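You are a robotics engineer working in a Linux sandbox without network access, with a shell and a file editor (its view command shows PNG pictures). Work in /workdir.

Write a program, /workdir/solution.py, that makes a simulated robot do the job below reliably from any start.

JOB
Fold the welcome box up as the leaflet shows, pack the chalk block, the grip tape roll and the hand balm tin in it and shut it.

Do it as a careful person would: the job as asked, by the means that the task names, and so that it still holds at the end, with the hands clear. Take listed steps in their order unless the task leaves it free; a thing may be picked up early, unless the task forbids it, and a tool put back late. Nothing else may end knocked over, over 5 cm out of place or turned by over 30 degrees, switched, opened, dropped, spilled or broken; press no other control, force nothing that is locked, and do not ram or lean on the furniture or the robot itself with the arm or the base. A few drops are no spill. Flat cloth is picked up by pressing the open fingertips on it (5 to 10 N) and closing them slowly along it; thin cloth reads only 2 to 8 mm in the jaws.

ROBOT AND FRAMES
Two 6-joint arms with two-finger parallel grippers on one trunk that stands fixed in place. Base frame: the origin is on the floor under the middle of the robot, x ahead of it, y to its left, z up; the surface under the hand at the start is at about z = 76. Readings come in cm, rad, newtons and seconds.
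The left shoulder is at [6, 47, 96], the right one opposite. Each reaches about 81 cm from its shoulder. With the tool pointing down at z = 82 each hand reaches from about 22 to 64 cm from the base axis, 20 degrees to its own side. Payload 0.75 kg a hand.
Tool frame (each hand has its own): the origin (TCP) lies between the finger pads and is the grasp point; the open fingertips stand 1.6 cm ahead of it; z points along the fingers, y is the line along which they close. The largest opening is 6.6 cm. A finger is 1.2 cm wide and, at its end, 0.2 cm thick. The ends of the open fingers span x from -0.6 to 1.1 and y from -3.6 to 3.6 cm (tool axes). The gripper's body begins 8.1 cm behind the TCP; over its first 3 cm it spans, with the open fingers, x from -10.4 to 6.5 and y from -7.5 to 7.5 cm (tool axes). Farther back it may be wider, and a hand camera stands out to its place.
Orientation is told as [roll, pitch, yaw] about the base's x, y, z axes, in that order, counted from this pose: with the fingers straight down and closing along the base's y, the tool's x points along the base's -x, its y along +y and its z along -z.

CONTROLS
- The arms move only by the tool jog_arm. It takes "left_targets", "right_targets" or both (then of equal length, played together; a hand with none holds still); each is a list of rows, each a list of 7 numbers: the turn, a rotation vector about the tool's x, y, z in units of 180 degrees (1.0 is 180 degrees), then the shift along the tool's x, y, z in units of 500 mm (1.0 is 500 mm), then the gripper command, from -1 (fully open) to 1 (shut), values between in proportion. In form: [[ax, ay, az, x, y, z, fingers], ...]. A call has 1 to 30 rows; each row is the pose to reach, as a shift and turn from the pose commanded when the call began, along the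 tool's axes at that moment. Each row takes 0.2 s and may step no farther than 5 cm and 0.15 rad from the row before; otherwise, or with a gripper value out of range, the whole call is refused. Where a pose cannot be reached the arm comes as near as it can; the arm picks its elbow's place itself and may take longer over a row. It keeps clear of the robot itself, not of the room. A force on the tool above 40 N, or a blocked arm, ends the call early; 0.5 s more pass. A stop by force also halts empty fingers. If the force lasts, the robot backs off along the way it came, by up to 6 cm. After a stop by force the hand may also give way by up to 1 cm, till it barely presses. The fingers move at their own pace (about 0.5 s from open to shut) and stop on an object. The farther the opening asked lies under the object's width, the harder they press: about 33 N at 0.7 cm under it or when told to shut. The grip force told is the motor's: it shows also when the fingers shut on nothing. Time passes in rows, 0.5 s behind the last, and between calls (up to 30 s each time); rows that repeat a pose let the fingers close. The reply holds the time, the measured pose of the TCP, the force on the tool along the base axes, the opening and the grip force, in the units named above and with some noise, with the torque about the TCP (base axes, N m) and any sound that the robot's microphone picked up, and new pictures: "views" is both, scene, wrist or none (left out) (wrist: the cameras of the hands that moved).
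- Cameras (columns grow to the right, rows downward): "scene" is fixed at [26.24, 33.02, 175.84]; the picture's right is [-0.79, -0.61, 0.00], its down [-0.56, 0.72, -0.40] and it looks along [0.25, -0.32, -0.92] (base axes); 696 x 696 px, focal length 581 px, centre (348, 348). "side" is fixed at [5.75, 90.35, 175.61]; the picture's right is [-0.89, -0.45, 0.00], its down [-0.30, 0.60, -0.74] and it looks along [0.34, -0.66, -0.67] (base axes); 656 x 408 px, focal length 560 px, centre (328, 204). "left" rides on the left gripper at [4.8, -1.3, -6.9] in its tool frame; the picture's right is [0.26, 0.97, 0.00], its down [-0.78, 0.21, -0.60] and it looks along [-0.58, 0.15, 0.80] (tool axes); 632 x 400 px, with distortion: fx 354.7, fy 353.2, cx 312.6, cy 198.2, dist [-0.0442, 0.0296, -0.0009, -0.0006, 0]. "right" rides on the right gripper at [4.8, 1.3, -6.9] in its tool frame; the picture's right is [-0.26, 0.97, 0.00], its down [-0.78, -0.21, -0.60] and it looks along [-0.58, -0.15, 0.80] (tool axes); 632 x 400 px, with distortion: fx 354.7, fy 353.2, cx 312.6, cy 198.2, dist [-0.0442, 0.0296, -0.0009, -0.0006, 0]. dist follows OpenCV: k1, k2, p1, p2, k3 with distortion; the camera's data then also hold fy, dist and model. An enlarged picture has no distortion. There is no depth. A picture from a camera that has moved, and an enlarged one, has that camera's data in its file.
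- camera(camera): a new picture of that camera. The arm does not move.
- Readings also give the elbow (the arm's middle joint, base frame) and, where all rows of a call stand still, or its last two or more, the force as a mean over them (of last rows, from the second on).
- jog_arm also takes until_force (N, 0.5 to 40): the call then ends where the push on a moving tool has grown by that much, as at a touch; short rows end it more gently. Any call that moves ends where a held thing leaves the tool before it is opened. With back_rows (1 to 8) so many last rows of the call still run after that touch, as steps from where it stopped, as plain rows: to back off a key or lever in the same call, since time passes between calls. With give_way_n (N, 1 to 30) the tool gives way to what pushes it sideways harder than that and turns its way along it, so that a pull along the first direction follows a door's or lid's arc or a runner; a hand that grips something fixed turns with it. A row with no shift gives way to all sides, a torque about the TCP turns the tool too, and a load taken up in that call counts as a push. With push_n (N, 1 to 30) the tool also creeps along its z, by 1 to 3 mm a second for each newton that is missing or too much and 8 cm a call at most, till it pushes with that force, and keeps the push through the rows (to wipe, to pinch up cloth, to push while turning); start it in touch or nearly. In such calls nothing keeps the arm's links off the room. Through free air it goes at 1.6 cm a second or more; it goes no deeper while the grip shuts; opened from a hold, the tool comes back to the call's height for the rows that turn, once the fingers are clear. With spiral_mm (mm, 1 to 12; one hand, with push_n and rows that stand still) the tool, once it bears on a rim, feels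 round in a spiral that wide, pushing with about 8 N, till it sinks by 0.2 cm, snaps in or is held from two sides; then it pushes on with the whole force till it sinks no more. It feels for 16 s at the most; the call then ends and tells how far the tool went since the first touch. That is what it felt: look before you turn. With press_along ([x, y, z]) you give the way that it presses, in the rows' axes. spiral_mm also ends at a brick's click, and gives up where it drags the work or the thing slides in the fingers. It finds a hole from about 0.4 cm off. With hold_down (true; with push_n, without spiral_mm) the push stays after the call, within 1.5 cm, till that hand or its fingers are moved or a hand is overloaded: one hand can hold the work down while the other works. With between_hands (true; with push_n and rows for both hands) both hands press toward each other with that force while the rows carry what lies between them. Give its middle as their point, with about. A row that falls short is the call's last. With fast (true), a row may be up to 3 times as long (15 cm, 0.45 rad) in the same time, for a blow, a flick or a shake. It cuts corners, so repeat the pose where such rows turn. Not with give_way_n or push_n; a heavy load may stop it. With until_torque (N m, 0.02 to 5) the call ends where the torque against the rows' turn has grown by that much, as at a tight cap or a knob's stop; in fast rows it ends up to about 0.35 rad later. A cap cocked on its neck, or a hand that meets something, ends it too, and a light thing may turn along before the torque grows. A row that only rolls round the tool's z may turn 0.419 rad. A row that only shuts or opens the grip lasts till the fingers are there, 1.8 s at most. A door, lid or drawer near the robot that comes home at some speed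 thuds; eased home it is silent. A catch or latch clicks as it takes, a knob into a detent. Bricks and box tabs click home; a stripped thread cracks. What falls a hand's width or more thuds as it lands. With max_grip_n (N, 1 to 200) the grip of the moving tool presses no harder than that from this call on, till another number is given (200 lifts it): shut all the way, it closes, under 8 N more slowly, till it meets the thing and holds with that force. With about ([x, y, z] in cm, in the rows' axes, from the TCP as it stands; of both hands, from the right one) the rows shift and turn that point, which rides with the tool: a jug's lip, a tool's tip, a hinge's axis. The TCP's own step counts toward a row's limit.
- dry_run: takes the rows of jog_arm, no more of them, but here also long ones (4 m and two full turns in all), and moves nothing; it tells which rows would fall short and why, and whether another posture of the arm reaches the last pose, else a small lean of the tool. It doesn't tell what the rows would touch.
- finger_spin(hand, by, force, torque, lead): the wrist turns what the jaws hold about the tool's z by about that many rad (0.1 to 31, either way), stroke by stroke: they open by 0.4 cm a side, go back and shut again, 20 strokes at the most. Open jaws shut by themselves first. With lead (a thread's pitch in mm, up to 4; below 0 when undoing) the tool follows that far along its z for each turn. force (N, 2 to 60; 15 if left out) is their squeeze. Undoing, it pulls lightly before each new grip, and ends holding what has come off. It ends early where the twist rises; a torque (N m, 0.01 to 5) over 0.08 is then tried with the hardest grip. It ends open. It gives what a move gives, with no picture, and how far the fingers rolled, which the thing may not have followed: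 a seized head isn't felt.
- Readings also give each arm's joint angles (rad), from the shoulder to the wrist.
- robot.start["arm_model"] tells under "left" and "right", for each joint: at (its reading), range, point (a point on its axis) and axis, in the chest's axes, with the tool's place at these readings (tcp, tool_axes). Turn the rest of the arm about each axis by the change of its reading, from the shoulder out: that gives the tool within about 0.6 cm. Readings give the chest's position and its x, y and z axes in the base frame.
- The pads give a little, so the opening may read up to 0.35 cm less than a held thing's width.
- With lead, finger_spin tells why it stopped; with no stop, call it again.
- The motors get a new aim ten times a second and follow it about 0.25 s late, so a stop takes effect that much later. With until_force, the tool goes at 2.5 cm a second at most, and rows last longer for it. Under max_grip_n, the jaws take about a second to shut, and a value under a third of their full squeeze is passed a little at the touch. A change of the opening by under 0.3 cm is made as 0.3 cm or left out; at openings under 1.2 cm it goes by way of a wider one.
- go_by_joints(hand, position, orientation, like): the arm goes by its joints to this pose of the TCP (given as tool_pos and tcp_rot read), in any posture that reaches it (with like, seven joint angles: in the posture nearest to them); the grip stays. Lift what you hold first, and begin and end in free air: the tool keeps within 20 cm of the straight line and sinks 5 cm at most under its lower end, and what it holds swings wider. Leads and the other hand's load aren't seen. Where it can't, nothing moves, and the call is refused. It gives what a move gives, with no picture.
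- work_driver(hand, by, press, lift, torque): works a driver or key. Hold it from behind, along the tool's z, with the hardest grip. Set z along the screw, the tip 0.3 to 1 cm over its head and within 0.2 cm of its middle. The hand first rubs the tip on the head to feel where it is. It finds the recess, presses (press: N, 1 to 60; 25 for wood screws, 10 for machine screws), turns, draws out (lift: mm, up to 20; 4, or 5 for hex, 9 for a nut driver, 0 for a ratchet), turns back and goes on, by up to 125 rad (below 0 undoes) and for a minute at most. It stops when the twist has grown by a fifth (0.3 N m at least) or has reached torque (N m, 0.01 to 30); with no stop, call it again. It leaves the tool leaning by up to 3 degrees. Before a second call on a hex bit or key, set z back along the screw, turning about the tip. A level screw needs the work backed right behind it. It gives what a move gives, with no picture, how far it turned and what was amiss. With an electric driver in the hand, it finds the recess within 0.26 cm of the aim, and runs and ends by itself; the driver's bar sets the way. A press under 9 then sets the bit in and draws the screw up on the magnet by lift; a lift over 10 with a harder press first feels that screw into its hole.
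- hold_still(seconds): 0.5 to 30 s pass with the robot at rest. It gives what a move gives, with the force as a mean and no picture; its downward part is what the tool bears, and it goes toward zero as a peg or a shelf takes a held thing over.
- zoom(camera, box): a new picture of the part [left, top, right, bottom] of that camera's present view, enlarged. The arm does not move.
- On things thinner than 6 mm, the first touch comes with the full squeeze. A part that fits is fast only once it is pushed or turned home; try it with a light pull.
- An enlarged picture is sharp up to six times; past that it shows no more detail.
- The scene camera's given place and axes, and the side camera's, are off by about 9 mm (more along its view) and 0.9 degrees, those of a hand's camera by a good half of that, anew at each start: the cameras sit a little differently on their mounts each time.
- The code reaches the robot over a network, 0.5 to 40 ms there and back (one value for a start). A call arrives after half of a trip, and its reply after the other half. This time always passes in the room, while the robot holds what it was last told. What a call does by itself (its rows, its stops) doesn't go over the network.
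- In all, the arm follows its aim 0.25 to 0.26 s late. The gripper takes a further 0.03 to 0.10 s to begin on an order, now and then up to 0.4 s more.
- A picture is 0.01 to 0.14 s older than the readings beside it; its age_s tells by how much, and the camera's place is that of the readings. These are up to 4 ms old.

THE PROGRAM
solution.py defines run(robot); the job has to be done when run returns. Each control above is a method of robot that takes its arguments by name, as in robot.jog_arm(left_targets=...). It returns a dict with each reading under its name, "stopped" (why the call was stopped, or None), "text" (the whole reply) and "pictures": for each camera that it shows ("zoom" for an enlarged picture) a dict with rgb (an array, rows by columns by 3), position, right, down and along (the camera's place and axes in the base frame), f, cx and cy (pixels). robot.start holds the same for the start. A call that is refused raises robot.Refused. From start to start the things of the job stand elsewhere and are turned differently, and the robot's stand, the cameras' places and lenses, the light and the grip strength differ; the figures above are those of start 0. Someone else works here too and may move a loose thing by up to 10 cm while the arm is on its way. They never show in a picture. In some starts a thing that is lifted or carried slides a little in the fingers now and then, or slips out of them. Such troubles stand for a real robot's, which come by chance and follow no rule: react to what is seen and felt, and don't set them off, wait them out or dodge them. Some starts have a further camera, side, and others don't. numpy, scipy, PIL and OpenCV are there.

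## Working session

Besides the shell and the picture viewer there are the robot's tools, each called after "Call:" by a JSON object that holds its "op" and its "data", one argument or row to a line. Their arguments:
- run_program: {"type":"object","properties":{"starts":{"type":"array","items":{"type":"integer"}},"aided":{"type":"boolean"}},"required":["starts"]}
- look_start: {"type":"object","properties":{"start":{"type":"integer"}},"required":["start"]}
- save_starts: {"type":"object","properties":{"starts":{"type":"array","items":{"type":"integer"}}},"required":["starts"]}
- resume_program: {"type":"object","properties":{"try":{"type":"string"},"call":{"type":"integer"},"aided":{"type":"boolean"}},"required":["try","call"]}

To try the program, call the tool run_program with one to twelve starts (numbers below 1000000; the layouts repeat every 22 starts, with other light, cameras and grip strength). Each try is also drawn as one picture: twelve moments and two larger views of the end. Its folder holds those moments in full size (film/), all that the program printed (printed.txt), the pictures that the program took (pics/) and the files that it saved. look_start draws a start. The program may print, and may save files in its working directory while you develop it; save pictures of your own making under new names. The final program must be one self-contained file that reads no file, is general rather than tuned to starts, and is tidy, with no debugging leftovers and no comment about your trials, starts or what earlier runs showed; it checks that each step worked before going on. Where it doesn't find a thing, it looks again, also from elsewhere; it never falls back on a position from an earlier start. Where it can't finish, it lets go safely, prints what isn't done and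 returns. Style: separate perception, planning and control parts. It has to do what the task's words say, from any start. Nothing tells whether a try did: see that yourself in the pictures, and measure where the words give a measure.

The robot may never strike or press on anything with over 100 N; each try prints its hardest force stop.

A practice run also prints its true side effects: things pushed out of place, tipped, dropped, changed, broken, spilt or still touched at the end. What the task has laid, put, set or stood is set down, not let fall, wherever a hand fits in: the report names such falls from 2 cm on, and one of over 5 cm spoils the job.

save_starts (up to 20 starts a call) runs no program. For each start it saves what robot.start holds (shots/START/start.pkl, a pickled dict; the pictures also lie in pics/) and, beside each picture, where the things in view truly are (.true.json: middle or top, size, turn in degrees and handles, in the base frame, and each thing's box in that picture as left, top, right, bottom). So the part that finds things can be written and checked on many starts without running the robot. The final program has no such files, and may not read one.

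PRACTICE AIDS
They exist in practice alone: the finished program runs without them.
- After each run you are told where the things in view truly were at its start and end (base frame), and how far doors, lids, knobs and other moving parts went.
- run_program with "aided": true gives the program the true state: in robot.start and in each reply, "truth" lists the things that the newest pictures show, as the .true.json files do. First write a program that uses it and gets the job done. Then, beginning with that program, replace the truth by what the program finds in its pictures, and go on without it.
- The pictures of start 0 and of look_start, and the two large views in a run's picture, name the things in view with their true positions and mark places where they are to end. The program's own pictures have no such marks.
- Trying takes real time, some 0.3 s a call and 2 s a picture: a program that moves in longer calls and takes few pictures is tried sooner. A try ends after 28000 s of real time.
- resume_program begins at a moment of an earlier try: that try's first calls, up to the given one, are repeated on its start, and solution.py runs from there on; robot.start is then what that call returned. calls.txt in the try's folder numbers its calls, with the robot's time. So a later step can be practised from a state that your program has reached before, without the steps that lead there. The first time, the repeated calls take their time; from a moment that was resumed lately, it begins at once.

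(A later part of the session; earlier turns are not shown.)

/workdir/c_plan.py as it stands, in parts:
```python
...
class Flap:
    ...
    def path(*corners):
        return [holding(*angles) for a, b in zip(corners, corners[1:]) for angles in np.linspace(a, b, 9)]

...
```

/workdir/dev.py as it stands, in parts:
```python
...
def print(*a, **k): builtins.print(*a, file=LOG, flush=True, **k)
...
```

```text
truly, at the start (base frame, cm): welcome box middle [41.3, 20.5, 76.1], turned 33.0 degrees; chalk block middle [31.5, -7.4, 78.3], turned 12.0 degrees; welcome box inside top [41.2, 20.7, 76.3], turned 33.0 degrees; grip tape roll middle [40.4, -6.1, 78.1], turned 8.0 degrees; hand balm tin middle [49.3, -4.8, 78.1], turned 8.0 degrees; goods board middle [40.4, -6.1, 76.4], turned 8.0 degrees; welcome box back wall middle [36.3, 28.4, 76.1], turned to -0.0 degrees (shut 90.0, open 0.0); welcome box right back ear middle [45.4, 34.2, 76.1], turned to 0.0 degrees (shut 90.0, open 0.0); welcome box right side middle [50.4, 26.4, 76.1], turned to 0.0 degrees (shut 90.0, open 0.0); table box left latch middle [58.7, -17.7, 87.9], turned to 148.0 degrees (shut 0.0, open 150.0); welcome box lid middle [31.5, 35.8, 76.1], turned to -0.0 degrees (shut 90.0, open 0.0); welcome box left front ear middle [37.4, 6.7, 76.1], turned to -0.0 degrees (shut 90.0, open 0.0); welcome box right lid wing middle [39.6, 41.3, 76.1], turned to 0.0 degrees (shut 90.0, open 0.0); welcome box left back ear middle [27.2, 22.5, 76.1], turned to 0.0 degrees (shut 90.0, open 0.0); welcome box left side middle [32.2, 14.7, 76.1], turned to 0.0 degrees (shut 90.0, open 0.0); welcome box front wall middle [46.4, 12.7, 76.1], turned to -0.0 degrees (shut 90.0, open 0.0)
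truly, at the end (base frame, cm): welcome box middle [41.4, 19.5, 76.1], turned -11.0 degrees; chalk block middle [41.7, 22.5, 77.7], turned 78.0 degrees; welcome box inside top [41.4, 19.7, 76.3], turned -11.0 degrees; grip tape roll middle [45.4, 17.4, 77.5], turned 54.0 degrees; hand balm tin middle [36.4, 19.1, 77.5], turned 47.0 degrees; kitchen scale tare button middle [49.4, -71.5, 77.9], slid to -0.0 (shut 0.0, open 0.2); teal t-shirt middle [34.8, -48.6, 79.0], its own corners (two of the hem, then the upper outer ends) [[27.1, -46.5, 76.2], [33.7, -51.4, 76.5], [33.6, -57.1, 76.1], [29.3, -39.6, 76.1]], the middle of its top edge [44.7, -51.0, 76.9], 18% lying open; kitchen scale middle [58.0, -66.0, 76.9], turned -90.0 degrees
truly, parts that move: welcome box back wall turns from 90 (shut) to 0 (open) degrees: -0 at the start, -1.3 to 90.6 on the way, 87.2 at the end; welcome box right back ear turns from 90 (shut) to 0 (open) degrees: 0 at the start, -5.4 to 144.7 on the way, 89.4 at the end; welcome box right side turns from 90 (shut) to 0 (open) degrees: 0 at the start, 0 to 137 on the way, 89.7 at the end; table box left latch turns from 0 (shut) to 150 (open) degrees: 148 at the start, 148 to 148 on the way, 148 at the end; welcome box lid turns from 90 (shut) to 0 (open) degrees: -0 at the start, -1 to 95.5 on the way, 95.5 at the end; welcome box left front ear turns from 90 (shut) to 0 (open) degrees: -0 at the start, -10.6 to 146.7 on the way, 89.5 at the end; welcome box right lid wing turns from 90 (shut) to 0 (open) degrees: 0 at the start, 0 to 152.7 on the way, 89 at the end; welcome box left back ear turns from 90 (shut) to 0 (open) degrees: 0 at the start, -10.6 to 141.7 on the way, 89.3 at the end

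start 130: the program ran to its end; ended at 1662 s after 641 calls; force stops 2, the hardest at 40 N; side effects: none; picture: runs/105_start130/film.png
truly, at the start (base frame, cm): welcome box middle [51.0, 20.0, 76.1], turned 30.0 degrees; chalk block middle [59.3, -14.1, 78.3], turned -162.0 degrees; welcome box inside top [51.0, 20.1, 76.3], turned 30.0 degrees; grip tape roll middle [50.5, -16.3, 78.1], turned -166.0 degrees; hand balm tin middle [41.8, -18.4, 78.1], turned -166.0 degrees; goods board middle [50.5, -16.3, 76.4], turned -166.0 degrees; welcome box left front ear middle [46.4, 6.3, 76.1], turned to -0.0 degrees (shut 90.0, open 0.0); table box left latch middle [63.7, -27.7, 87.9], turned to 148.0 degrees (shut 0.0, open 150.0); welcome box inner wall middle [58.1, 7.6, 76.1], turned to 0.0 degrees (shut 90.0, open 0.0); welcome box left side middle [41.6, 14.6, 76.1], turned to -0.0 degrees (shut 90.0, open 0.0); welcome box wall top middle [56.9, 9.7, 76.1], turned to 0.0 degrees (shut 90.0, open 0.0); welcome box left back ear middle [37.1, 22.7, 76.1], turned to 0.0 degrees (shut 90.0, open 0.0); welcome box front wall middle [55.7, 11.9, 76.1], turned to -0.0 degrees (shut 90.0, open 0.0); welcome box left lid wing middle [33.4, 31.1, 76.1], turned to 0.0 degrees (shut 90.0, open 0.0); welcome box back wall middle [46.4, 28.1, 76.1], turned to -0.0 degrees (shut 90.0, open 0.0); storage box middle [64.0, -45.0, 84.0], turned -89.0 degrees
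truly, at the end (base frame, cm): welcome box middle [41.4, 19.7, 76.2], turned -10.0 degrees; chalk block middle [41.4, 22.4, 77.7], turned -101.0 degrees; welcome box inside top [41.4, 19.9, 76.3], turned -10.0 degrees; grip tape roll middle [45.4, 17.7, 77.6], turned -123.0 degrees; hand balm tin middle [36.4, 19.3, 77.5], turned -127.0 degrees; teal t-shirt middle [39.8, -58.6, 79.0], its own corners (two of the hem, then the upper outer ends) [[32.1, -56.5, 76.2], [38.7, -61.4, 76.5], [38.6, -67.1, 76.1], [34.3, -49.6, 76.1]], the middle of its top edge [49.7, -61.0, 76.9], 18% lying open; kitchen scale tare button middle [54.4, -81.5, 77.9], slid to -0.0 (shut 0.0, open 0.2); table box right latch middle [64.3, -62.4, 87.9], turned to 148.0 degrees (shut 0.0, open 150.0)
truly, parts that move: welcome box left front ear turns from 90 (shut) to 0 (open) degrees: -0 at the start, -9.4 to 147.2 on the way, 89.5 at the end; table box left latch turns from 0 (shut) to 150 (open) degrees: 148 at the start, 148 to 148 on the way, 148 at the end; welcome box inner wall turns from 90 (shut) to 0 (open) degrees: 0 at the start, -1.1 to 105.3 on the way, 84 at the end; welcome box left side turns from 90 (shut) to 0 (open) degrees: -0 at the start, -0 to 140.7 on the way, 89.8 at the end; welcome box wall top turns from 90 (shut) to 0 (open) degrees: 0 at the start, 0 to 158.8 on the way, 95.1 at the end; welcome box left back ear turns from 90 (shut) to 0 (open) degrees: 0 at the start, -9.7 to 141.4 on the way, 89.3 at the end; welcome box front wall turns from 90 (shut) to 0 (open) degrees: -0 at the start, -0.2 to 89.7 on the way, 89.3 at the end; welcome box left lid wing turns from 90 (shut) to 0 (open) degrees: 0 at the start, 0 to 152.6 on the way, 89.4 at the end

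start 131: the program ran to its end; ended at 1666 s after 647 calls; force stops 0; side effects: none; picture: runs/105_start131/film.png
truly, at the start (base frame, cm): welcome box middle [43.2, 25.0, 76.1], turned -89.0 degrees; chalk block middle [46.6, -8.1, 78.3], turned -154.0 degrees; welcome box inside top [43.4, 25.0, 76.3], turned -89.0 degrees; grip tape roll middle [38.2, -11.5, 78.1], turned -158.0 degrees; hand balm tin middle [29.9, -14.9, 78.1], turned -158.0 degrees; goods board middle [38.2, -11.5, 76.4], turned -158.0 degrees; welcome box right front ear middle [33.9, 14.0, 76.1], turned to -0.0 degrees (shut 90.0, open 0.0); welcome box wall top middle [31.4, 24.8, 76.1], turned to 0.0 degrees (shut 90.0, open 0.0); welcome box front wall middle [33.9, 24.8, 76.1], turned to -0.0 degrees (shut 90.0, open 0.0); welcome box inner wall middle [29.0, 24.7, 76.1], turned to 0.0 degrees (shut 90.0, open 0.0); welcome box right side middle [43.4, 14.2, 76.1], turned to 0.0 degrees (shut 90.0, open 0.0); table box left latch middle [58.7, -22.7, 87.9], turned to 148.0 degrees (shut 0.0, open 150.0); welcome box left front ear middle [33.5, 35.6, 76.1], turned to -0.0 degrees (shut 90.0, open 0.0); welcome box right back ear middle [52.7, 14.3, 76.1], turned to 0.0 degrees (shut 90.0, open 0.0); welcome box back wall middle [52.6, 25.1, 76.1], turned to -0.0 degrees (shut 90.0, open 0.0); welcome box left side middle [43.1, 35.8, 76.1], turned to -0.0 degrees (shut 90.0, open 0.0)
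truly, at the end (base frame, cm): welcome box middle [41.0, 20.5, 76.1], turned -11.0 degrees; welcome box inside top [41.0, 20.6, 76.3], turned -11.0 degrees; grip tape roll middle [44.9, 18.3, 77.5], turned -107.0 degrees; hand balm tin middle [35.9, 20.2, 77.5], turned -100.0 degrees; teal t-shirt middle [34.8, -53.6, 79.0], its own corners (two of the hem, then the upper outer ends) [[27.1, -51.5, 76.2], [33.7, -56.4, 76.5], [33.6, -62.1, 76.1], [29.3, -44.6, 76.1]], the middle of its top edge [44.7, -56.0, 76.9], 18% lying open; table box right latch middle [59.3, -57.4, 87.9], turned to 148.0 degrees (shut 0.0, open 150.0); kitchen scale middle [58.0, -71.0, 76.9], turned -90.0 degrees
truly, parts that move: welcome box right front ear turns from 90 (shut) to 0 (open) degrees: -0 at the start, -12.4 to 138.1 on the way, 89.5 at the end; welcome box wall top turns from 90 (shut) to 0 (open) degrees: 0 at the start, 0 to 158.1 on the way, 92.8 at the end; welcome box front wall turns from 90 (shut) to 0 (open) degrees: -0 at the start, -0.2 to 91.8 on the way, 89.4 at the end; welcome box inner wall turns from 90 (shut) to 0 (open) degrees: 0 at the start, -1.1 to 107.1 on the way, 87.4 at the end; welcome box right side turns from 90 (shut) to 0 (open) degrees: 0 at the start, 0 to 140.7 on the way, 89.7 at the end; table box left latch turns from 0 (shut) to 150 (open) degrees: 148 at the start, 148 to 148 on the way, 148 at the end; welcome box left front ear turns from 90 (shut) to 0 (open) degrees: -0 at the start, -4.5 to 144.9 on the way, 89.5 at the end; welcome box right back ear turns from 90 (shut) to 0 (open) degrees: 0 at the start, -12.6 to 145.5 on the way, 89.4 at the end

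start 132: the program ran to its end; ended at 1775 s after 712 calls; force stops 1, the hardest at 40 N; side effects: none; picture: runs/105_start132/film.png
truly, at the start (base frame, cm): welcome box middle [43.4, 12.1, 76.1], turned -54.0 degrees; chalk block middle [54.4, -19.2, 78.3], turned 165.0 degrees; welcome box inside top [43.6, 12.2, 76.3], turned -54.0 degrees; grip tape roll middle [45.9, -16.3, 78.1], turned 161.0 degrees; hand balm tin middle [37.3, -13.4, 78.1], turned 161.0 degrees; goods board middle [45.9, -16.3, 76.4], turned 161.0 degrees; welcome box right front ear middle [42.1, -2.3, 76.1], turned to -0.0 degrees (shut 90.0, open 0.0); table box left latch middle [58.7, -32.7, 87.9], turned to 148.0 degrees (shut 0.0, open 150.0); welcome box inner wall middle [31.9, 3.6, 76.1], turned to 0.0 degrees (shut 90.0, open 0.0); welcome box wall top middle [33.9, 5.1, 76.1], turned to 0.0 degrees (shut 90.0, open 0.0); welcome box left front ear middle [29.4, 15.1, 76.1], turned to -0.0 degrees (shut 90.0, open 0.0); welcome box front wall middle [35.9, 6.5, 76.1], turned to -0.0 degrees (shut 90.0, open 0.0); welcome box right side middle [49.8, 3.3, 76.1], turned to -0.0 degrees (shut 90.0, open 0.0); welcome box left side middle [37.0, 20.8, 76.1], turned to 0.0 degrees (shut 90.0, open 0.0); welcome box left back ear middle [44.5, 26.2, 76.1], turned to 0.0 degrees (shut 90.0, open 0.0); welcome box back wall middle [51.0, 17.6, 76.1], turned to -0.0 degrees (shut 90.0, open 0.0)
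truly, at the end (base frame, cm): welcome box middle [45.4, 23.6, 76.2], turned 12.0 degrees; chalk block middle [43.1, 26.2, 77.7], turned 13.0 degrees; welcome box inside top [45.4, 23.7, 76.3], turned 12.0 degrees; grip tape roll middle [46.2, 14.2, 78.3], turned -170.0 degrees; hand balm tin middle [37.3, -13.4, 78.1], turned 161.0 degrees; teal t-shirt middle [34.8, -63.6, 79.0], its own corners (two of the hem, then the upper outer ends) [[27.1, -61.5, 76.2], [33.7, -66.4, 76.5], [33.6, -72.1, 76.1], [29.3, -54.6, 76.1]], the middle of its top edge [44.7, -66.0, 76.9], 18% lying open; welcome box lid flap middle [40.4, 47.6, 82.7], turned to 45.2 degrees (shut 90.0, open 0.0); table box right latch middle [59.3, -67.4, 87.9], turned to 148.0 degrees (shut 0.0, open 150.0); kitchen scale tare button middle [49.4, -86.5, 77.9], slid to -0.0 (shut 0.0, open 0.2); welcome box left lid wing middle [33.8, 38.9, 80.4], turned to 88.4 degrees (shut 90.0, open 0.0); kitchen scale middle [58.0, -81.0, 76.9], turned -90.0 degrees; welcome box lid middle [41.8, 40.9, 78.8], turned to 16.7 degrees (shut 90.0, open 0.0)
truly, parts that move: welcome box right front ear turns from 90 (shut) to 0 (open) degrees: -0 at the start, -11.6 to 130.3 on the way, 89.5 at the end; table box left latch turns from 0 (shut) to 150 (open) degrees: 148 at the start, 148 to 148 on the way, 148 at the end; welcome box inner wall turns from 90 (shut) to 0 (open) degrees: 0 at the start, -1 to 108 on the way, 83.9 at the end; welcome box wall top turns from 90 (shut) to 0 (open) degrees: 0 at the start, 0 to 158.1 on the way, 95.1 at the end; welcome box left front ear turns from 90 (shut) to 0 (open) degrees: -0 at the start, -8.6 to 150.1 on the way, 89.6 at the end; welcome box front wall turns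 from 90 (shut) to 0 (open) degrees: -0 at the start, -0.2 to 91.5 on the way, 89.4 at the end; welcome box right side turns from 90 (shut) to 0 (open) degrees: -0 at the start, -0 to 139.9 on the way, 89.9 at the end; welcome box left side turns from 90 (shut) to 0 (open) degrees: 0 at the start, 0 to 138 on the way, 91.8 at the end
Stopped, as the grip tape roll is not found. Not done: packing the goods; shutting the box.

start 185: the program ran to its end; ended at 1790 s after 680 calls; force stops 3, the hardest at 40 N; side effects: none; picture: runs/105_start185/film.png
truly, at the start (base frame, cm): welcome box middle [56.7, 30.2, 76.1], turned -22.0 degrees; chalk block middle [40.5, 9.0, 78.3], turned -87.0 degrees; welcome box inside top [56.8, 30.3, 76.3], turned -22.0 degrees; grip tape roll middle [40.4, 0.0, 78.1], turned -91.0 degrees; hand balm tin middle [40.3, -9.0, 78.1], turned -91.0 degrees; goods board middle [40.4, 0.0, 76.4], turned -91.0 degrees; welcome box left side middle [46.7, 34.2, 76.1], turned to 0.0 degrees (shut 90.0, open 0.0); welcome box left front ear middle [43.1, 25.4, 76.1], turned to -0.0 degrees (shut 90.0, open 0.0); welcome box left back ear middle [50.2, 42.8, 76.1], turned to 0.0 degrees (shut 90.0, open 0.0); welcome box front wall middle [53.2, 21.5, 76.1], turned to -0.0 degrees (shut 90.0, open 0.0); welcome box wall top middle [52.3, 19.2, 76.1], turned to 0.0 degrees (shut 90.0, open 0.0); welcome box inner wall middle [51.4, 17.0, 76.1], turned to 0.0 degrees (shut 90.0, open 0.0); welcome box back wall middle [60.2, 38.8, 76.1], turned to -0.0 degrees (shut 90.0, open 0.0); welcome box left lid wing middle [54.5, 50.9, 76.1], turned to 0.0 degrees (shut 90.0, open 0.0); welcome box right side middle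 [66.7, 26.1, 76.1], turned to -0.0 degrees (shut 90.0, open 0.0); welcome box right front ear middle [63.1, 17.3, 76.1], turned to -0.0 degrees (shut 90.0, open 0.0)
truly, at the end (base frame, cm): welcome box middle [41.7, 19.9, 76.2], turned -11.0 degrees; chalk block middle [42.0, 22.9, 77.7], turned -12.0 degrees; welcome box inside top [41.7, 20.1, 76.3], turned -11.0 degrees; grip tape roll middle [45.9, 18.0, 77.6], turned -47.0 degrees; hand balm tin middle [36.7, 19.7, 77.5], turned -41.0 degrees; teal t-shirt middle [44.8, -43.6, 79.0], its own corners (two of the hem, then the upper outer ends) [[37.1, -41.5, 76.2], [43.7, -46.4, 76.5], [43.6, -52.1, 76.1], [39.3, -34.6, 76.1]], the middle of its top edge [54.7, -46.0, 76.9], 18% lying open
truly, parts that move: welcome box left side turns from 90 (shut) to 0 (open) degrees: 0 at the start, 0 to 139.2 on the way, 89.8 at the end; welcome box left front ear turns from 90 (shut) to 0 (open) degrees: -0 at the start, -10 to 143.1 on the way, 89.5 at the end; welcome box left back ear turns from 90 (shut) to 0 (open) degrees: 0 at the start, -10 to 141.3 on the way, 89.3 at the end; welcome box front wall turns from 90 (shut) to 0 (open) degrees: -0 at the start, -0.2 to 89.8 on the way, 89.3 at the end; welcome box wall top turns from 90 (shut) to 0 (open) degrees: 0 at the start, 0 to 158.2 on the way, 95.1 at the end; welcome box inner wall turns from 90 (shut) to 0 (open) degrees: 0 at the start, -1.3 to 107.7 on the way, 84 at the end; welcome box back wall turns from 90 (shut) to 0 (open) degrees: -0 at the start, -1.5 to 90.6 on the way, 87.3 at the end; welcome box left lid wing turns from 90 (shut) to 0 (open) degrees: 0 at the start, 0 to 154.2 on the way, 89.9 at the end
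```

```bash
cd /workdir && cmp solution.py old/v105/solution.py && echo same && ls runs | grep ^105 && cat fin.sh && cat sheet.py && wc -l solution.py
```

```text
same
105_start122
105_start123
105_start124
105_start125
105_start126
105_start127
105_start128
105_start129
105_start130
105_start131
105_start132
105_start185
#!/bin/bash
# fin.sh RUN : one line a start
for d in runs/$1_start*; do L=$d/log.txt; echo "${d#runs/} $(grep STAGE $L | awk '{printf "%s ", $4}')| F$(grep -c FAIL $L) T$(grep -c TROUBLE $L) S$(grep -c 'limit at' $L) tucks $(grep -c 'note lid 62' $L) rolls $(grep -c 'note held' $L) clicks $(grep -o click $L | wc -l) | $(grep ' see ' $L | tail -1 | grep -o 'back=[0-9?]*\|lid=[0-9?]*\|flap=[0-9?]*\|| true' | tr '\n' ' ')$(grep -h 'Stopped\|Error' $L | cut -c1-80)"; done
import glob, cv2, numpy as np, os, sys
d=sys.argv[1]; lo=int(sys.argv[2]) if len(sys.argv)>2 else 0; hi=int(sys.argv[3]) if len(sys.argv)>3 else 9999; w=int(sys.argv[4]) if len(sys.argv)>4 else 200
ps=[p for p in sorted(glob.glob('runs/%s/pics/*.png'%d), key=lambda p:int(os.path.basename(p).split('_')[0])) if lo<=int(os.path.basename(p).split('_')[0])<=hi]
T=[]
for p in ps:
    im=cv2.resize(cv2.imread(p),(w,w*400//632), interpolation=cv2.INTER_AREA); im=np.clip(im*1.3,0,255).astype('u1')
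    cv2.putText(im,os.path.basename(p)[:5],(2,12),0,0.45,(0,255,255),1); T.append(im)
n=1600//w
while len(T)%n: T.append(np.zeros_like(T[0]))
cv2.imwrite('v/m.png',np.vstack([np.hstack(T[i:i+n]) for i in range(0,len(T),n)])); print(len(ps))
1984 solution.py
```

```bash
cd /workdir && ./fin.sh 105; ls runs/105_start132 runs/105_start132/film; ls runs/105_start132/pics | tail -20
```

```text
105_start122 | F T S tucks  rolls  clicks 0 | 
105_start123 | F T S tucks  rolls  clicks 0 | 
105_start124 | F T S tucks  rolls  clicks 0 | 
105_start125 | F T S tucks  rolls  clicks 0 | 
105_start126 | F T S tucks  rolls  clicks 0 | 
105_start127 | F T S tucks  rolls  clicks 0 | 
105_start128 | F T S tucks  rolls  clicks 0 | 
105_start129 | F T S tucks  rolls  clicks 0 | 
105_start130 | F T S tucks  rolls  clicks 0 | 
105_start131 | F T S tucks  rolls  clicks 0 | 
105_start132 | F T S tucks  rolls  clicks 0 | 
105_start185 | F T S tucks  rolls  clicks 0 | 
runs/105_start132:
calls.txt
film
film.png
pics
printed.txt
solution.py

runs/105_start132/film:
00_0s.png
01_50s.png
02_148s.png
03_246s.png
04_386s.png
05_608s.png
06_941s.png
07_1164s.png
08_1422s.png
09_1521s.png
10_1669s.png
11_1775s.png
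736_left.json
736_left.png
739_scene.json
739_scene.png
742_left.json
742_left.png
745_scene.json
745_scene.png
748_right.json
748_right.png
753_left.json
753_left.png
758_right.json
758_right.png
760_right.json
760_right.png
765_left.json
765_left.png
767_left.json
767_left.pnggrep: runs/105_start122/log.txt: No such file or directory
grep: runs/105_start122/log.txt: No such file or directory
grep: runs/105_start122/log.txt: No such file or directory
grep: runs/105_start122/log.txt: No such file or directory
grep: runs/105_start122/log.txt: No such file or directory
grep: runs/105_start122/log.txt: No such file or directory
grep: runs/105_start122/log.txt: No such file or directory
grep: runs/105_start122/log.txt: No such file or directory
grep: runs/105_start122/log.txt: No such file or directory
grep: runs/105_start123/log.txt: No such file or directory
grep: runs/105_start123/log.txt: No such file or directory
grep: runs/105_start123/log.txt: No such file or directory
grep: runs/105_start123/log.txt: No such file or directory
grep: runs/105_start123/log.txt: No such file or directory
grep: runs/105_start123/log.txt: No such file or directory
grep: runs/105_start123/log.txt: No such file or directory
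grep: runs/105_start123/log.txt: No such file or directory
grep: runs/105_start123/log.txt: No such file or directory
grep: runs/105_start124/log.txt: No such file or directory
grep: runs/105_start124/log.txt: No such file or directory
grep: runs/105_start124/log.txt: No such file or directory
grep: runs/105_start124/log.txt: No such file or directory
grep: runs/105_start124/log.txt: No such file or directory
grep: runs/105_start124/log.txt: No such file or directory
grep: runs/105_start124/log.txt: No such file or directory
grep: runs/105_start124/log.txt: No such file or directory
grep: runs/105_start124/log.txt: No such file or directory
grep: runs/105_start125/log.txt: No such file or directory
grep: runs/105_start125/log.txt: No such file or directory
grep: runs/105_start125/log.txt: No such file or directory
grep: runs/105_start125/log.txt: No such file or directory
grep: runs/105_start125/log.txt: No such file or directory
grep: runs/105_start125/log.txt: No such file or directory
grep: runs/105_start125/log.txt: No such file or directory
grep: runs/105_start125/log.txt: No such file or directory
grep: runs/105_start125/log.txt: No such file or directory
grep: runs/105_start126/log.txt: No such file or directory
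grep: runs/105_start126/log.txt: No such file or directory
grep: runs/105_start126/log.txt: No such file or directory
grep: runs/105_start126/log.txt: No such file or directory
grep: runs/105_start126/log.txt: No such file or directory
grep: runs/105_start126/log.txt: No such file or directory
grep: runs/105_start126/log.txt: No such file or directory
grep: runs/105_start126/log.txt: No such file or directory
grep: runs/105_start126/log.txt: No such file or directory
grep: runs/105_start127/log.txt: No such file or directory
grep: runs/105_start127/log.txt: No such file or directory
grep: runs/105_start127/log.txt: No such file or directory
grep: runs/105_start127/log.txt: No such file or directory
grep: runs/105_start127/log.txt: No such file or directory
grep: runs/105_start127/log.txt: No such file or directory
grep: runs/105_start127/log.txt: No such file or directory
grep: runs/105_start127/log.txt: No such file or directory
grep: runs/105_start127/log.txt: No such file or directory
grep: runs/105_start128/log.txt: No such file or directory
grep: runs/105_start128/log.txt: No such file or directory
grep: runs/105_start128/log.txt: No such file or directory
grep: runs/105_start128/log.txt: No such file or directory
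grep: runs/105_start128/log.txt: No such file or directory
grep: runs/105_start128/log.txt: No such file or directory
grep: runs/105_start128/log.txt: No such file or directory
grep: runs/105_start128/log.txt: No such file or directory
grep: runs/105_start128/log.txt: No such file or directory
grep: runs/105_start129/log.txt: No such file or directory
grep: runs/105_start129/log.txt: No such file or directory
grep: runs/105_start129/log.txt: No such file or directory
grep: runs/105_start129/log.txt: No such file or directory
grep: runs/105_start129/log.txt: No such file or directory
grep: runs/105_start129/log.txt: No such file or directory
grep: runs/105_start129/log.txt: No such file or directory
grep: runs/105_start129/log.txt: No such file or directory
grep: runs/105_start129/log.txt: No such file or directory
grep: runs/105_start130/log.txt: No such file or directory
grep: runs/105_start130/log.txt: No such file or directory
grep: runs/105_start130/log.txt: No such file or directory
grep: runs/105_start130/log.txt: No such file or directory
grep: runs/105_start130/log.txt: No such file or directory
grep: runs/105_start130/log.txt: No such file or directory
grep: runs/105_start130/log.txt: No such file or directory
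grep: runs/105_start130/log.txt: No such file or directory
grep: runs/105_start130/log.txt: No such file or directory
grep: runs/105_start131/log.txt: No such file or directory
grep: runs/105_start131/log.txt: No such file or directory
grep: runs/105_start131/log.txt: No such file or directory
grep: runs/105_start131/log.txt: No such file or directory
grep: runs/105_start131/log.txt: No such file or directory
grep: runs/105_start131/log.txt: No such file or directory
grep: runs/105_start131/log.txt: No such file or directory
grep: runs/105_start131/log.txt: No such file or directory
grep: runs/105_start131/log.txt: No such file or directory
grep: runs/105_start132/log.txt: No such file or directory
grep: runs/105_start132/log.txt: No such file or directory
grep: runs/105_start132/log.txt: No such file or directory
grep: runs/105_start132/log.txt: No such file or directory
grep: runs/105_start132/log.txt: No such file or directory
grep: runs/105_start132/log.txt: No such file or directory
grep: runs/105_start132/log.txt: No such file or directory
grep: runs/105_start132/log.txt: No such file or directory
grep: runs/105_start132/log.txt: No such file or directory
grep: runs/105_start185/log.txt: No such file or directory
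grep: runs/105_start185/log.txt: No such file or directory
grep: runs/105_start185/log.txt: No such file or directory
grep: runs/105_start185/log.txt: No such file or directory
grep: runs/105_start185/log.txt: No such file or directory
grep: runs/105_start185/log.txt: No such file or directory
grep: runs/105_start185/log.txt: No such file or directory
grep: runs/105_start185/log.txt: No such file or directory
grep: runs/105_start185/log.txt: No such file or directory
```

```bash
cd /workdir && python3 - <<'E'
import glob,cv2,numpy as np,os
T=[]
for d in sorted(glob.glob('runs/105_start*')):
    print(d, repr(open(d+'/printed.txt').read()[-200:]))
    p=sorted(glob.glob(d+'/film/*.png'))[-1]
    im=cv2.imread(p); 
    h,w=im.shape[:2]
    im=cv2.resize(im,(400,400*h//w),interpolation=cv2.INTER_AREA)
    cv2.putText(im,d[-3:],(4,18),0,0.6,(0,255,255),2); T.append(im)
print(h,w)
cv2.imwrite('v/m.png',np.vstack([np.hstack(T[i:i+4]) for i in range(0,12,4)]))
E
```

```text
runs/105_start122 ''
runs/105_start123 ''
runs/105_start124 ''
runs/105_start125 ''
runs/105_start126 ''
runs/105_start127 ''
runs/105_start128 ''
runs/105_start129 ''
runs/105_start130 ''
runs/105_start131 ''
runs/105_start132 'Stopped, as the grip tape roll is not found. Not done: packing the goods; shutting the box.\n'
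runs/105_start185 ''
400 640
```

View /workdir/v/m.png

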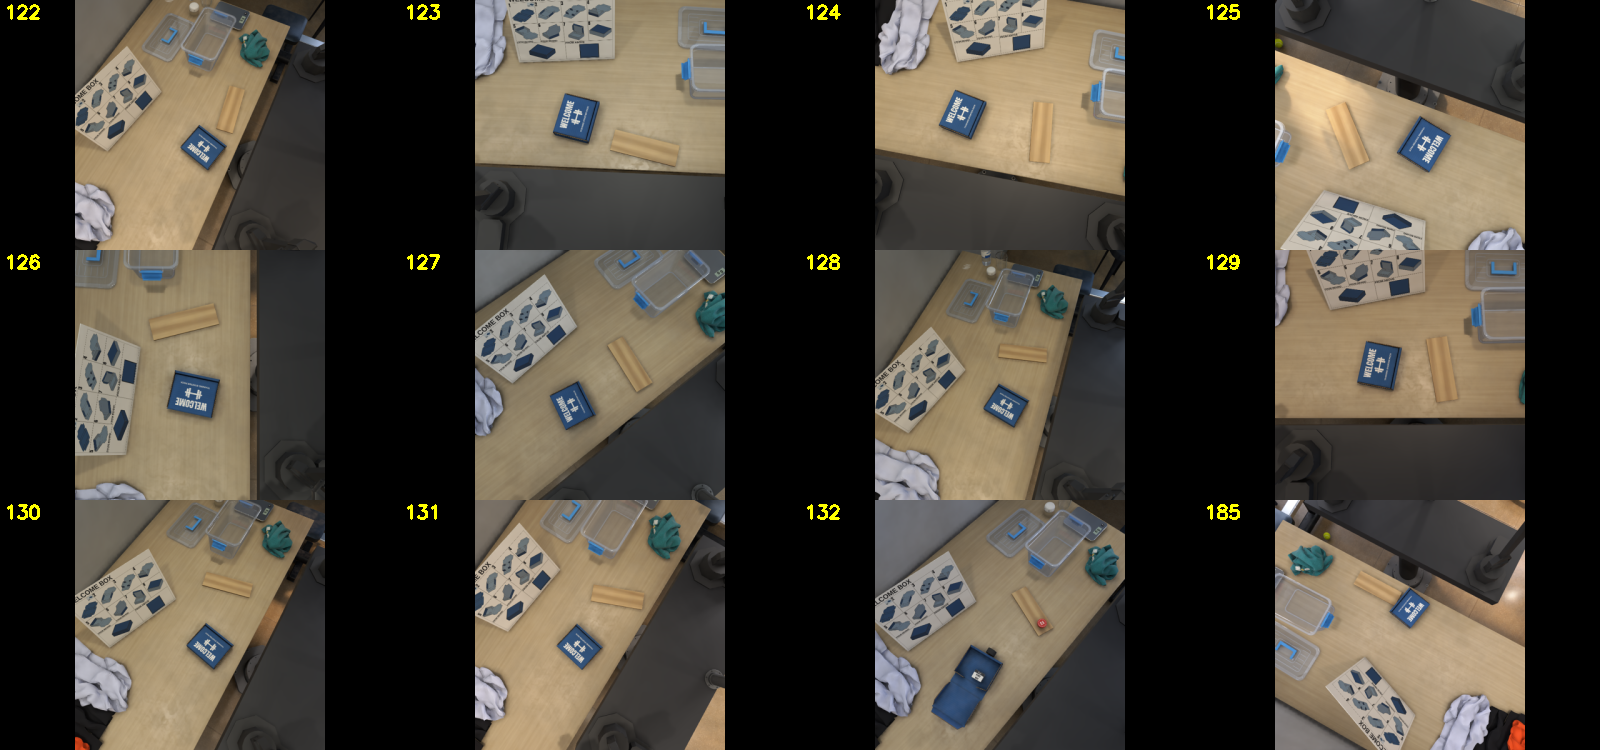

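```bash
cd /workdir && python3 - <<'E'
import glob,cv2,numpy as np,os
T=[]
for d in sorted(glob.glob('runs/105_start*')):
    ps=sorted(glob.glob(d+'/pics/*.png'),key=lambda p:int(os.path.basename(p).split('_')[0]))
    ps=[p for p in ps if 'scene' not in p and 'side' not in p]
    p=ps[-1]
    im=cv2.imread(p); 
    h,w=im.shape[:2]
    im=cv2.resize(im,(400,253),interpolation=cv2.INTER_AREA); im=np.clip(im*1.3,0,255).astype('u1')
    cv2.putText(im,d[-3:]+' '+os.path.basename(p)[:8],(4,18),0,0.6,(0,255,255),2); T.append(im)
cv2.imwrite('v/m2.png',np.vstack([np.hstack(T[i:i+4]) for i in range(0,12,4)]))
E
python3 sheet.py 105_start132 600 770 266
```

```text
46
```

View /workdir/v/m2.png

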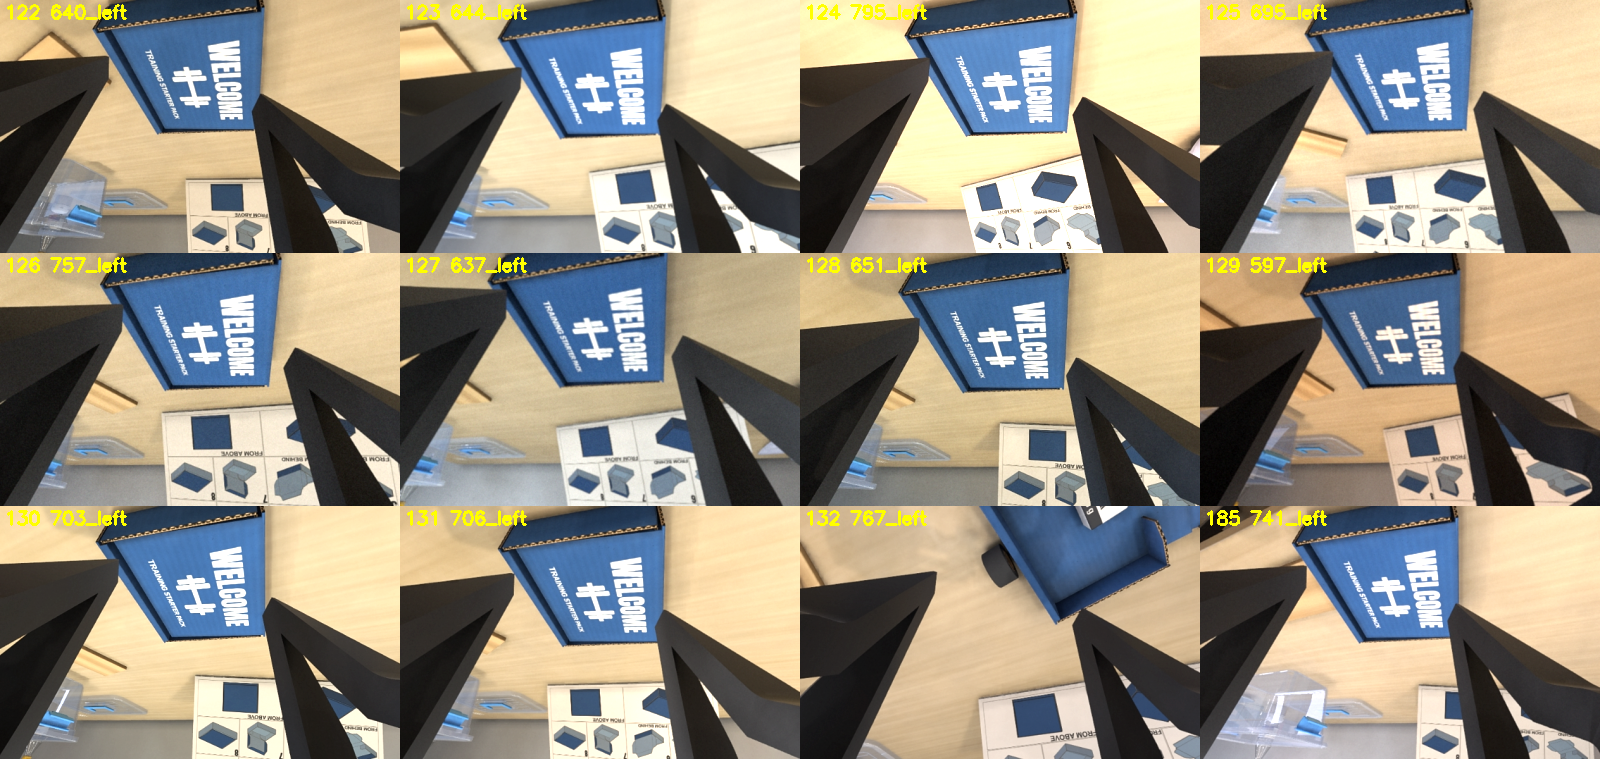

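View /workdir/v/m.png

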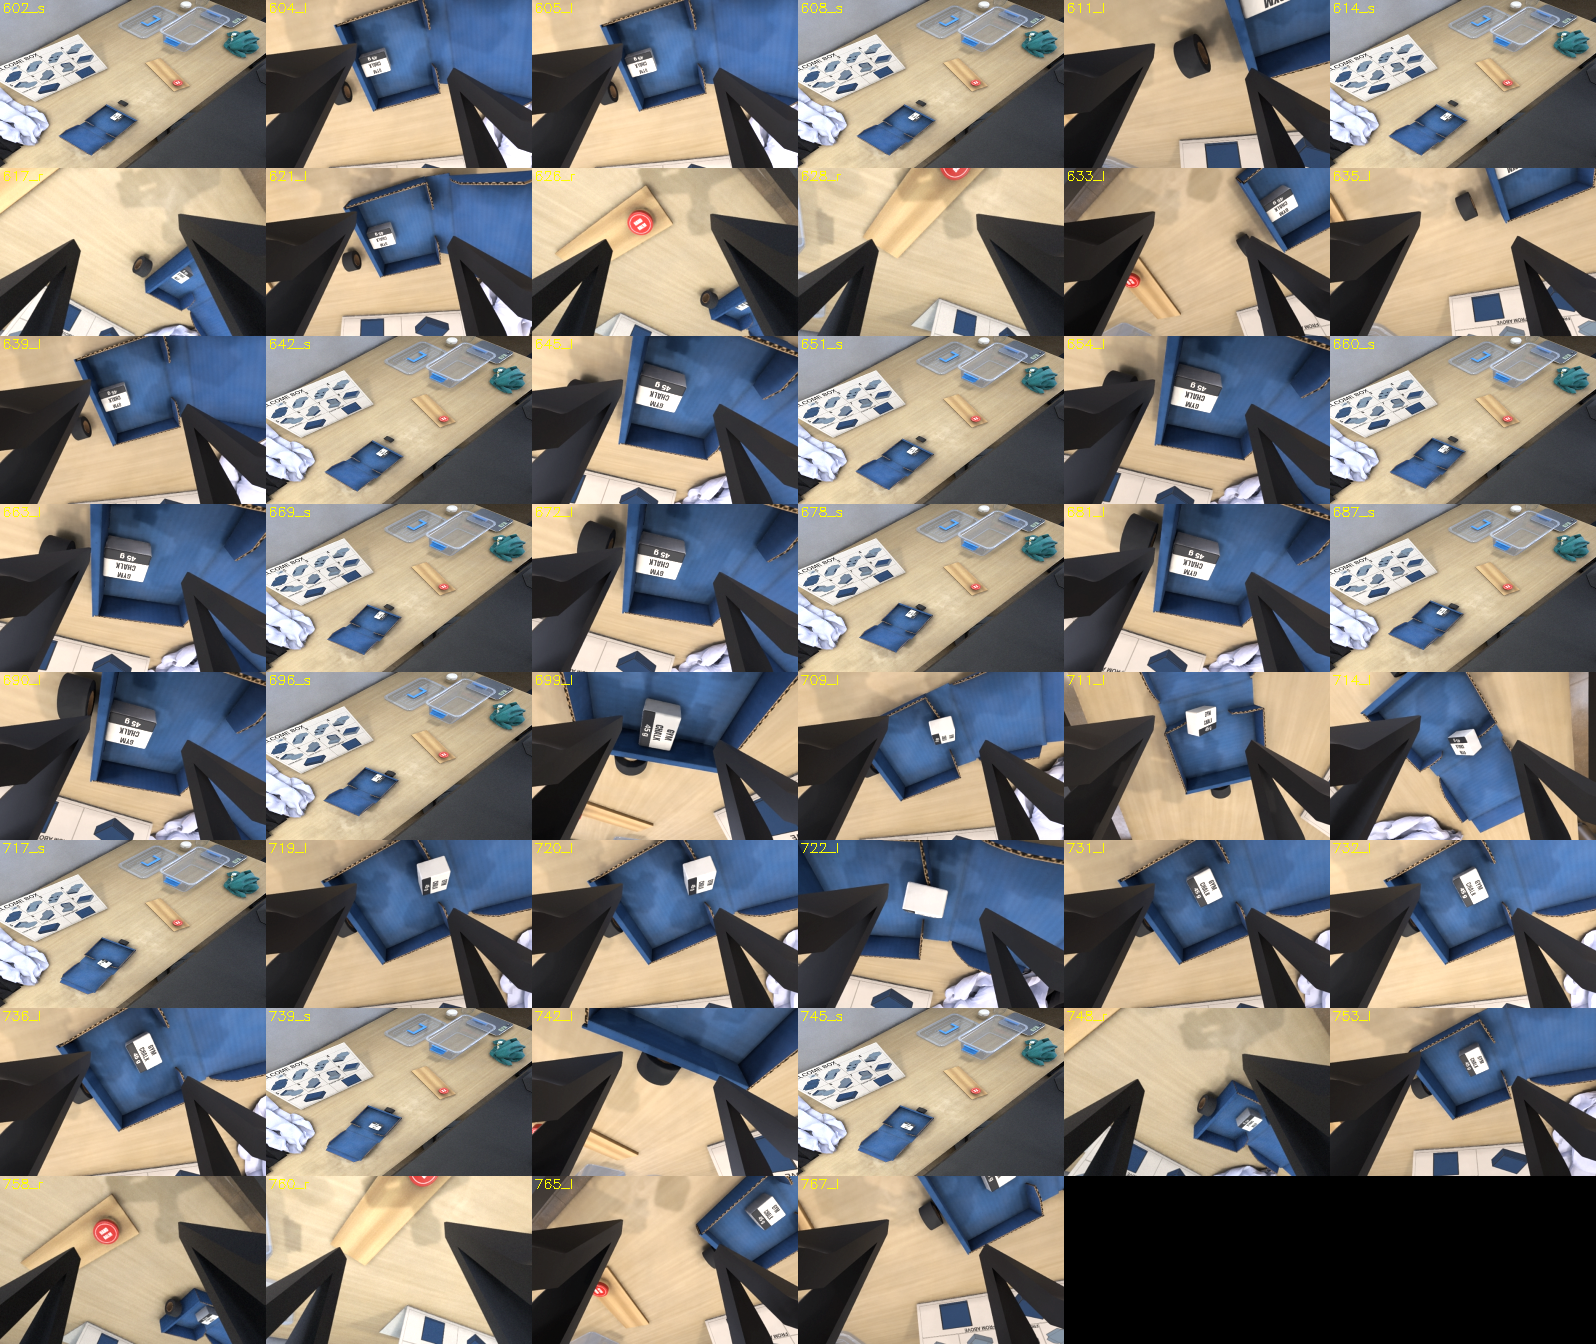

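```bash
cd /workdir && python3 sheet.py 105_start132 540 612 400; sed -n '505,560p' runs/105_start132/calls.txt | cut -c1-200
```

```text
15
505 1333.9 s jog_arm
506 1336.3 s jog_arm
507 1337.6 s jog_arm
508 1339.5 s jog_arm
509 1342.7 s jog_arm
510 1342.7 s camera
511 1342.8 s camera
512 1344.0 s jog_arm
513 1346.5 s go_by_joints
514 1353.1 s jog_arm
515 1354.6 s jog_arm
516 1354.6 s camera
517 1357.8 s jog_arm
518 1360.9 s jog_arm
519 1364.2 s jog_arm
520 1366.3 s jog_arm
521 1368.7 s jog_arm
522 1370.0 s jog_arm
523 1371.8 s jog_arm
524 1373.7 s jog_arm
525 1376.7 s go_by_joints
526 1383.2 s jog_arm
527 1385.7 s jog_arm
528 1385.8 s camera
529 1389.0 s jog_arm
530 1392.1 s jog_arm
531 1395.4 s jog_arm
532 1397.7 s jog_arm
533 1399.4 s jog_arm
534 1401.6 s jog_arm
535 1403.5 s jog_arm
536 1406.4 s jog_arm
537 1406.4 s camera
538 1410.7 s jog_arm
539 1410.7 s camera
540 1417.3 s jog_arm
541 1418.7 s jog_arm
542 1418.7 s camera
543 1419.7 s jog_arm
544 1422.2 s go_by_joints
545 1422.2 s camera
546 1427.9 s jog_arm
547 1427.9 s camera
548 1428.1 s camera
549 1429.3 s jog_arm
550 1431.6 s go_by_joints
551 1431.6 s camera
552 1438.3 s jog_arm
553 1439.5 s jog_arm
554 1439.5 s camera
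555 1441.5 s jog_arm
556 1444.0 s go_by_joints
557 1444.0 s camera
558 1450.6 s jog_arm
559 1452.1 s jog_arm
560 1452.1 s camera
```

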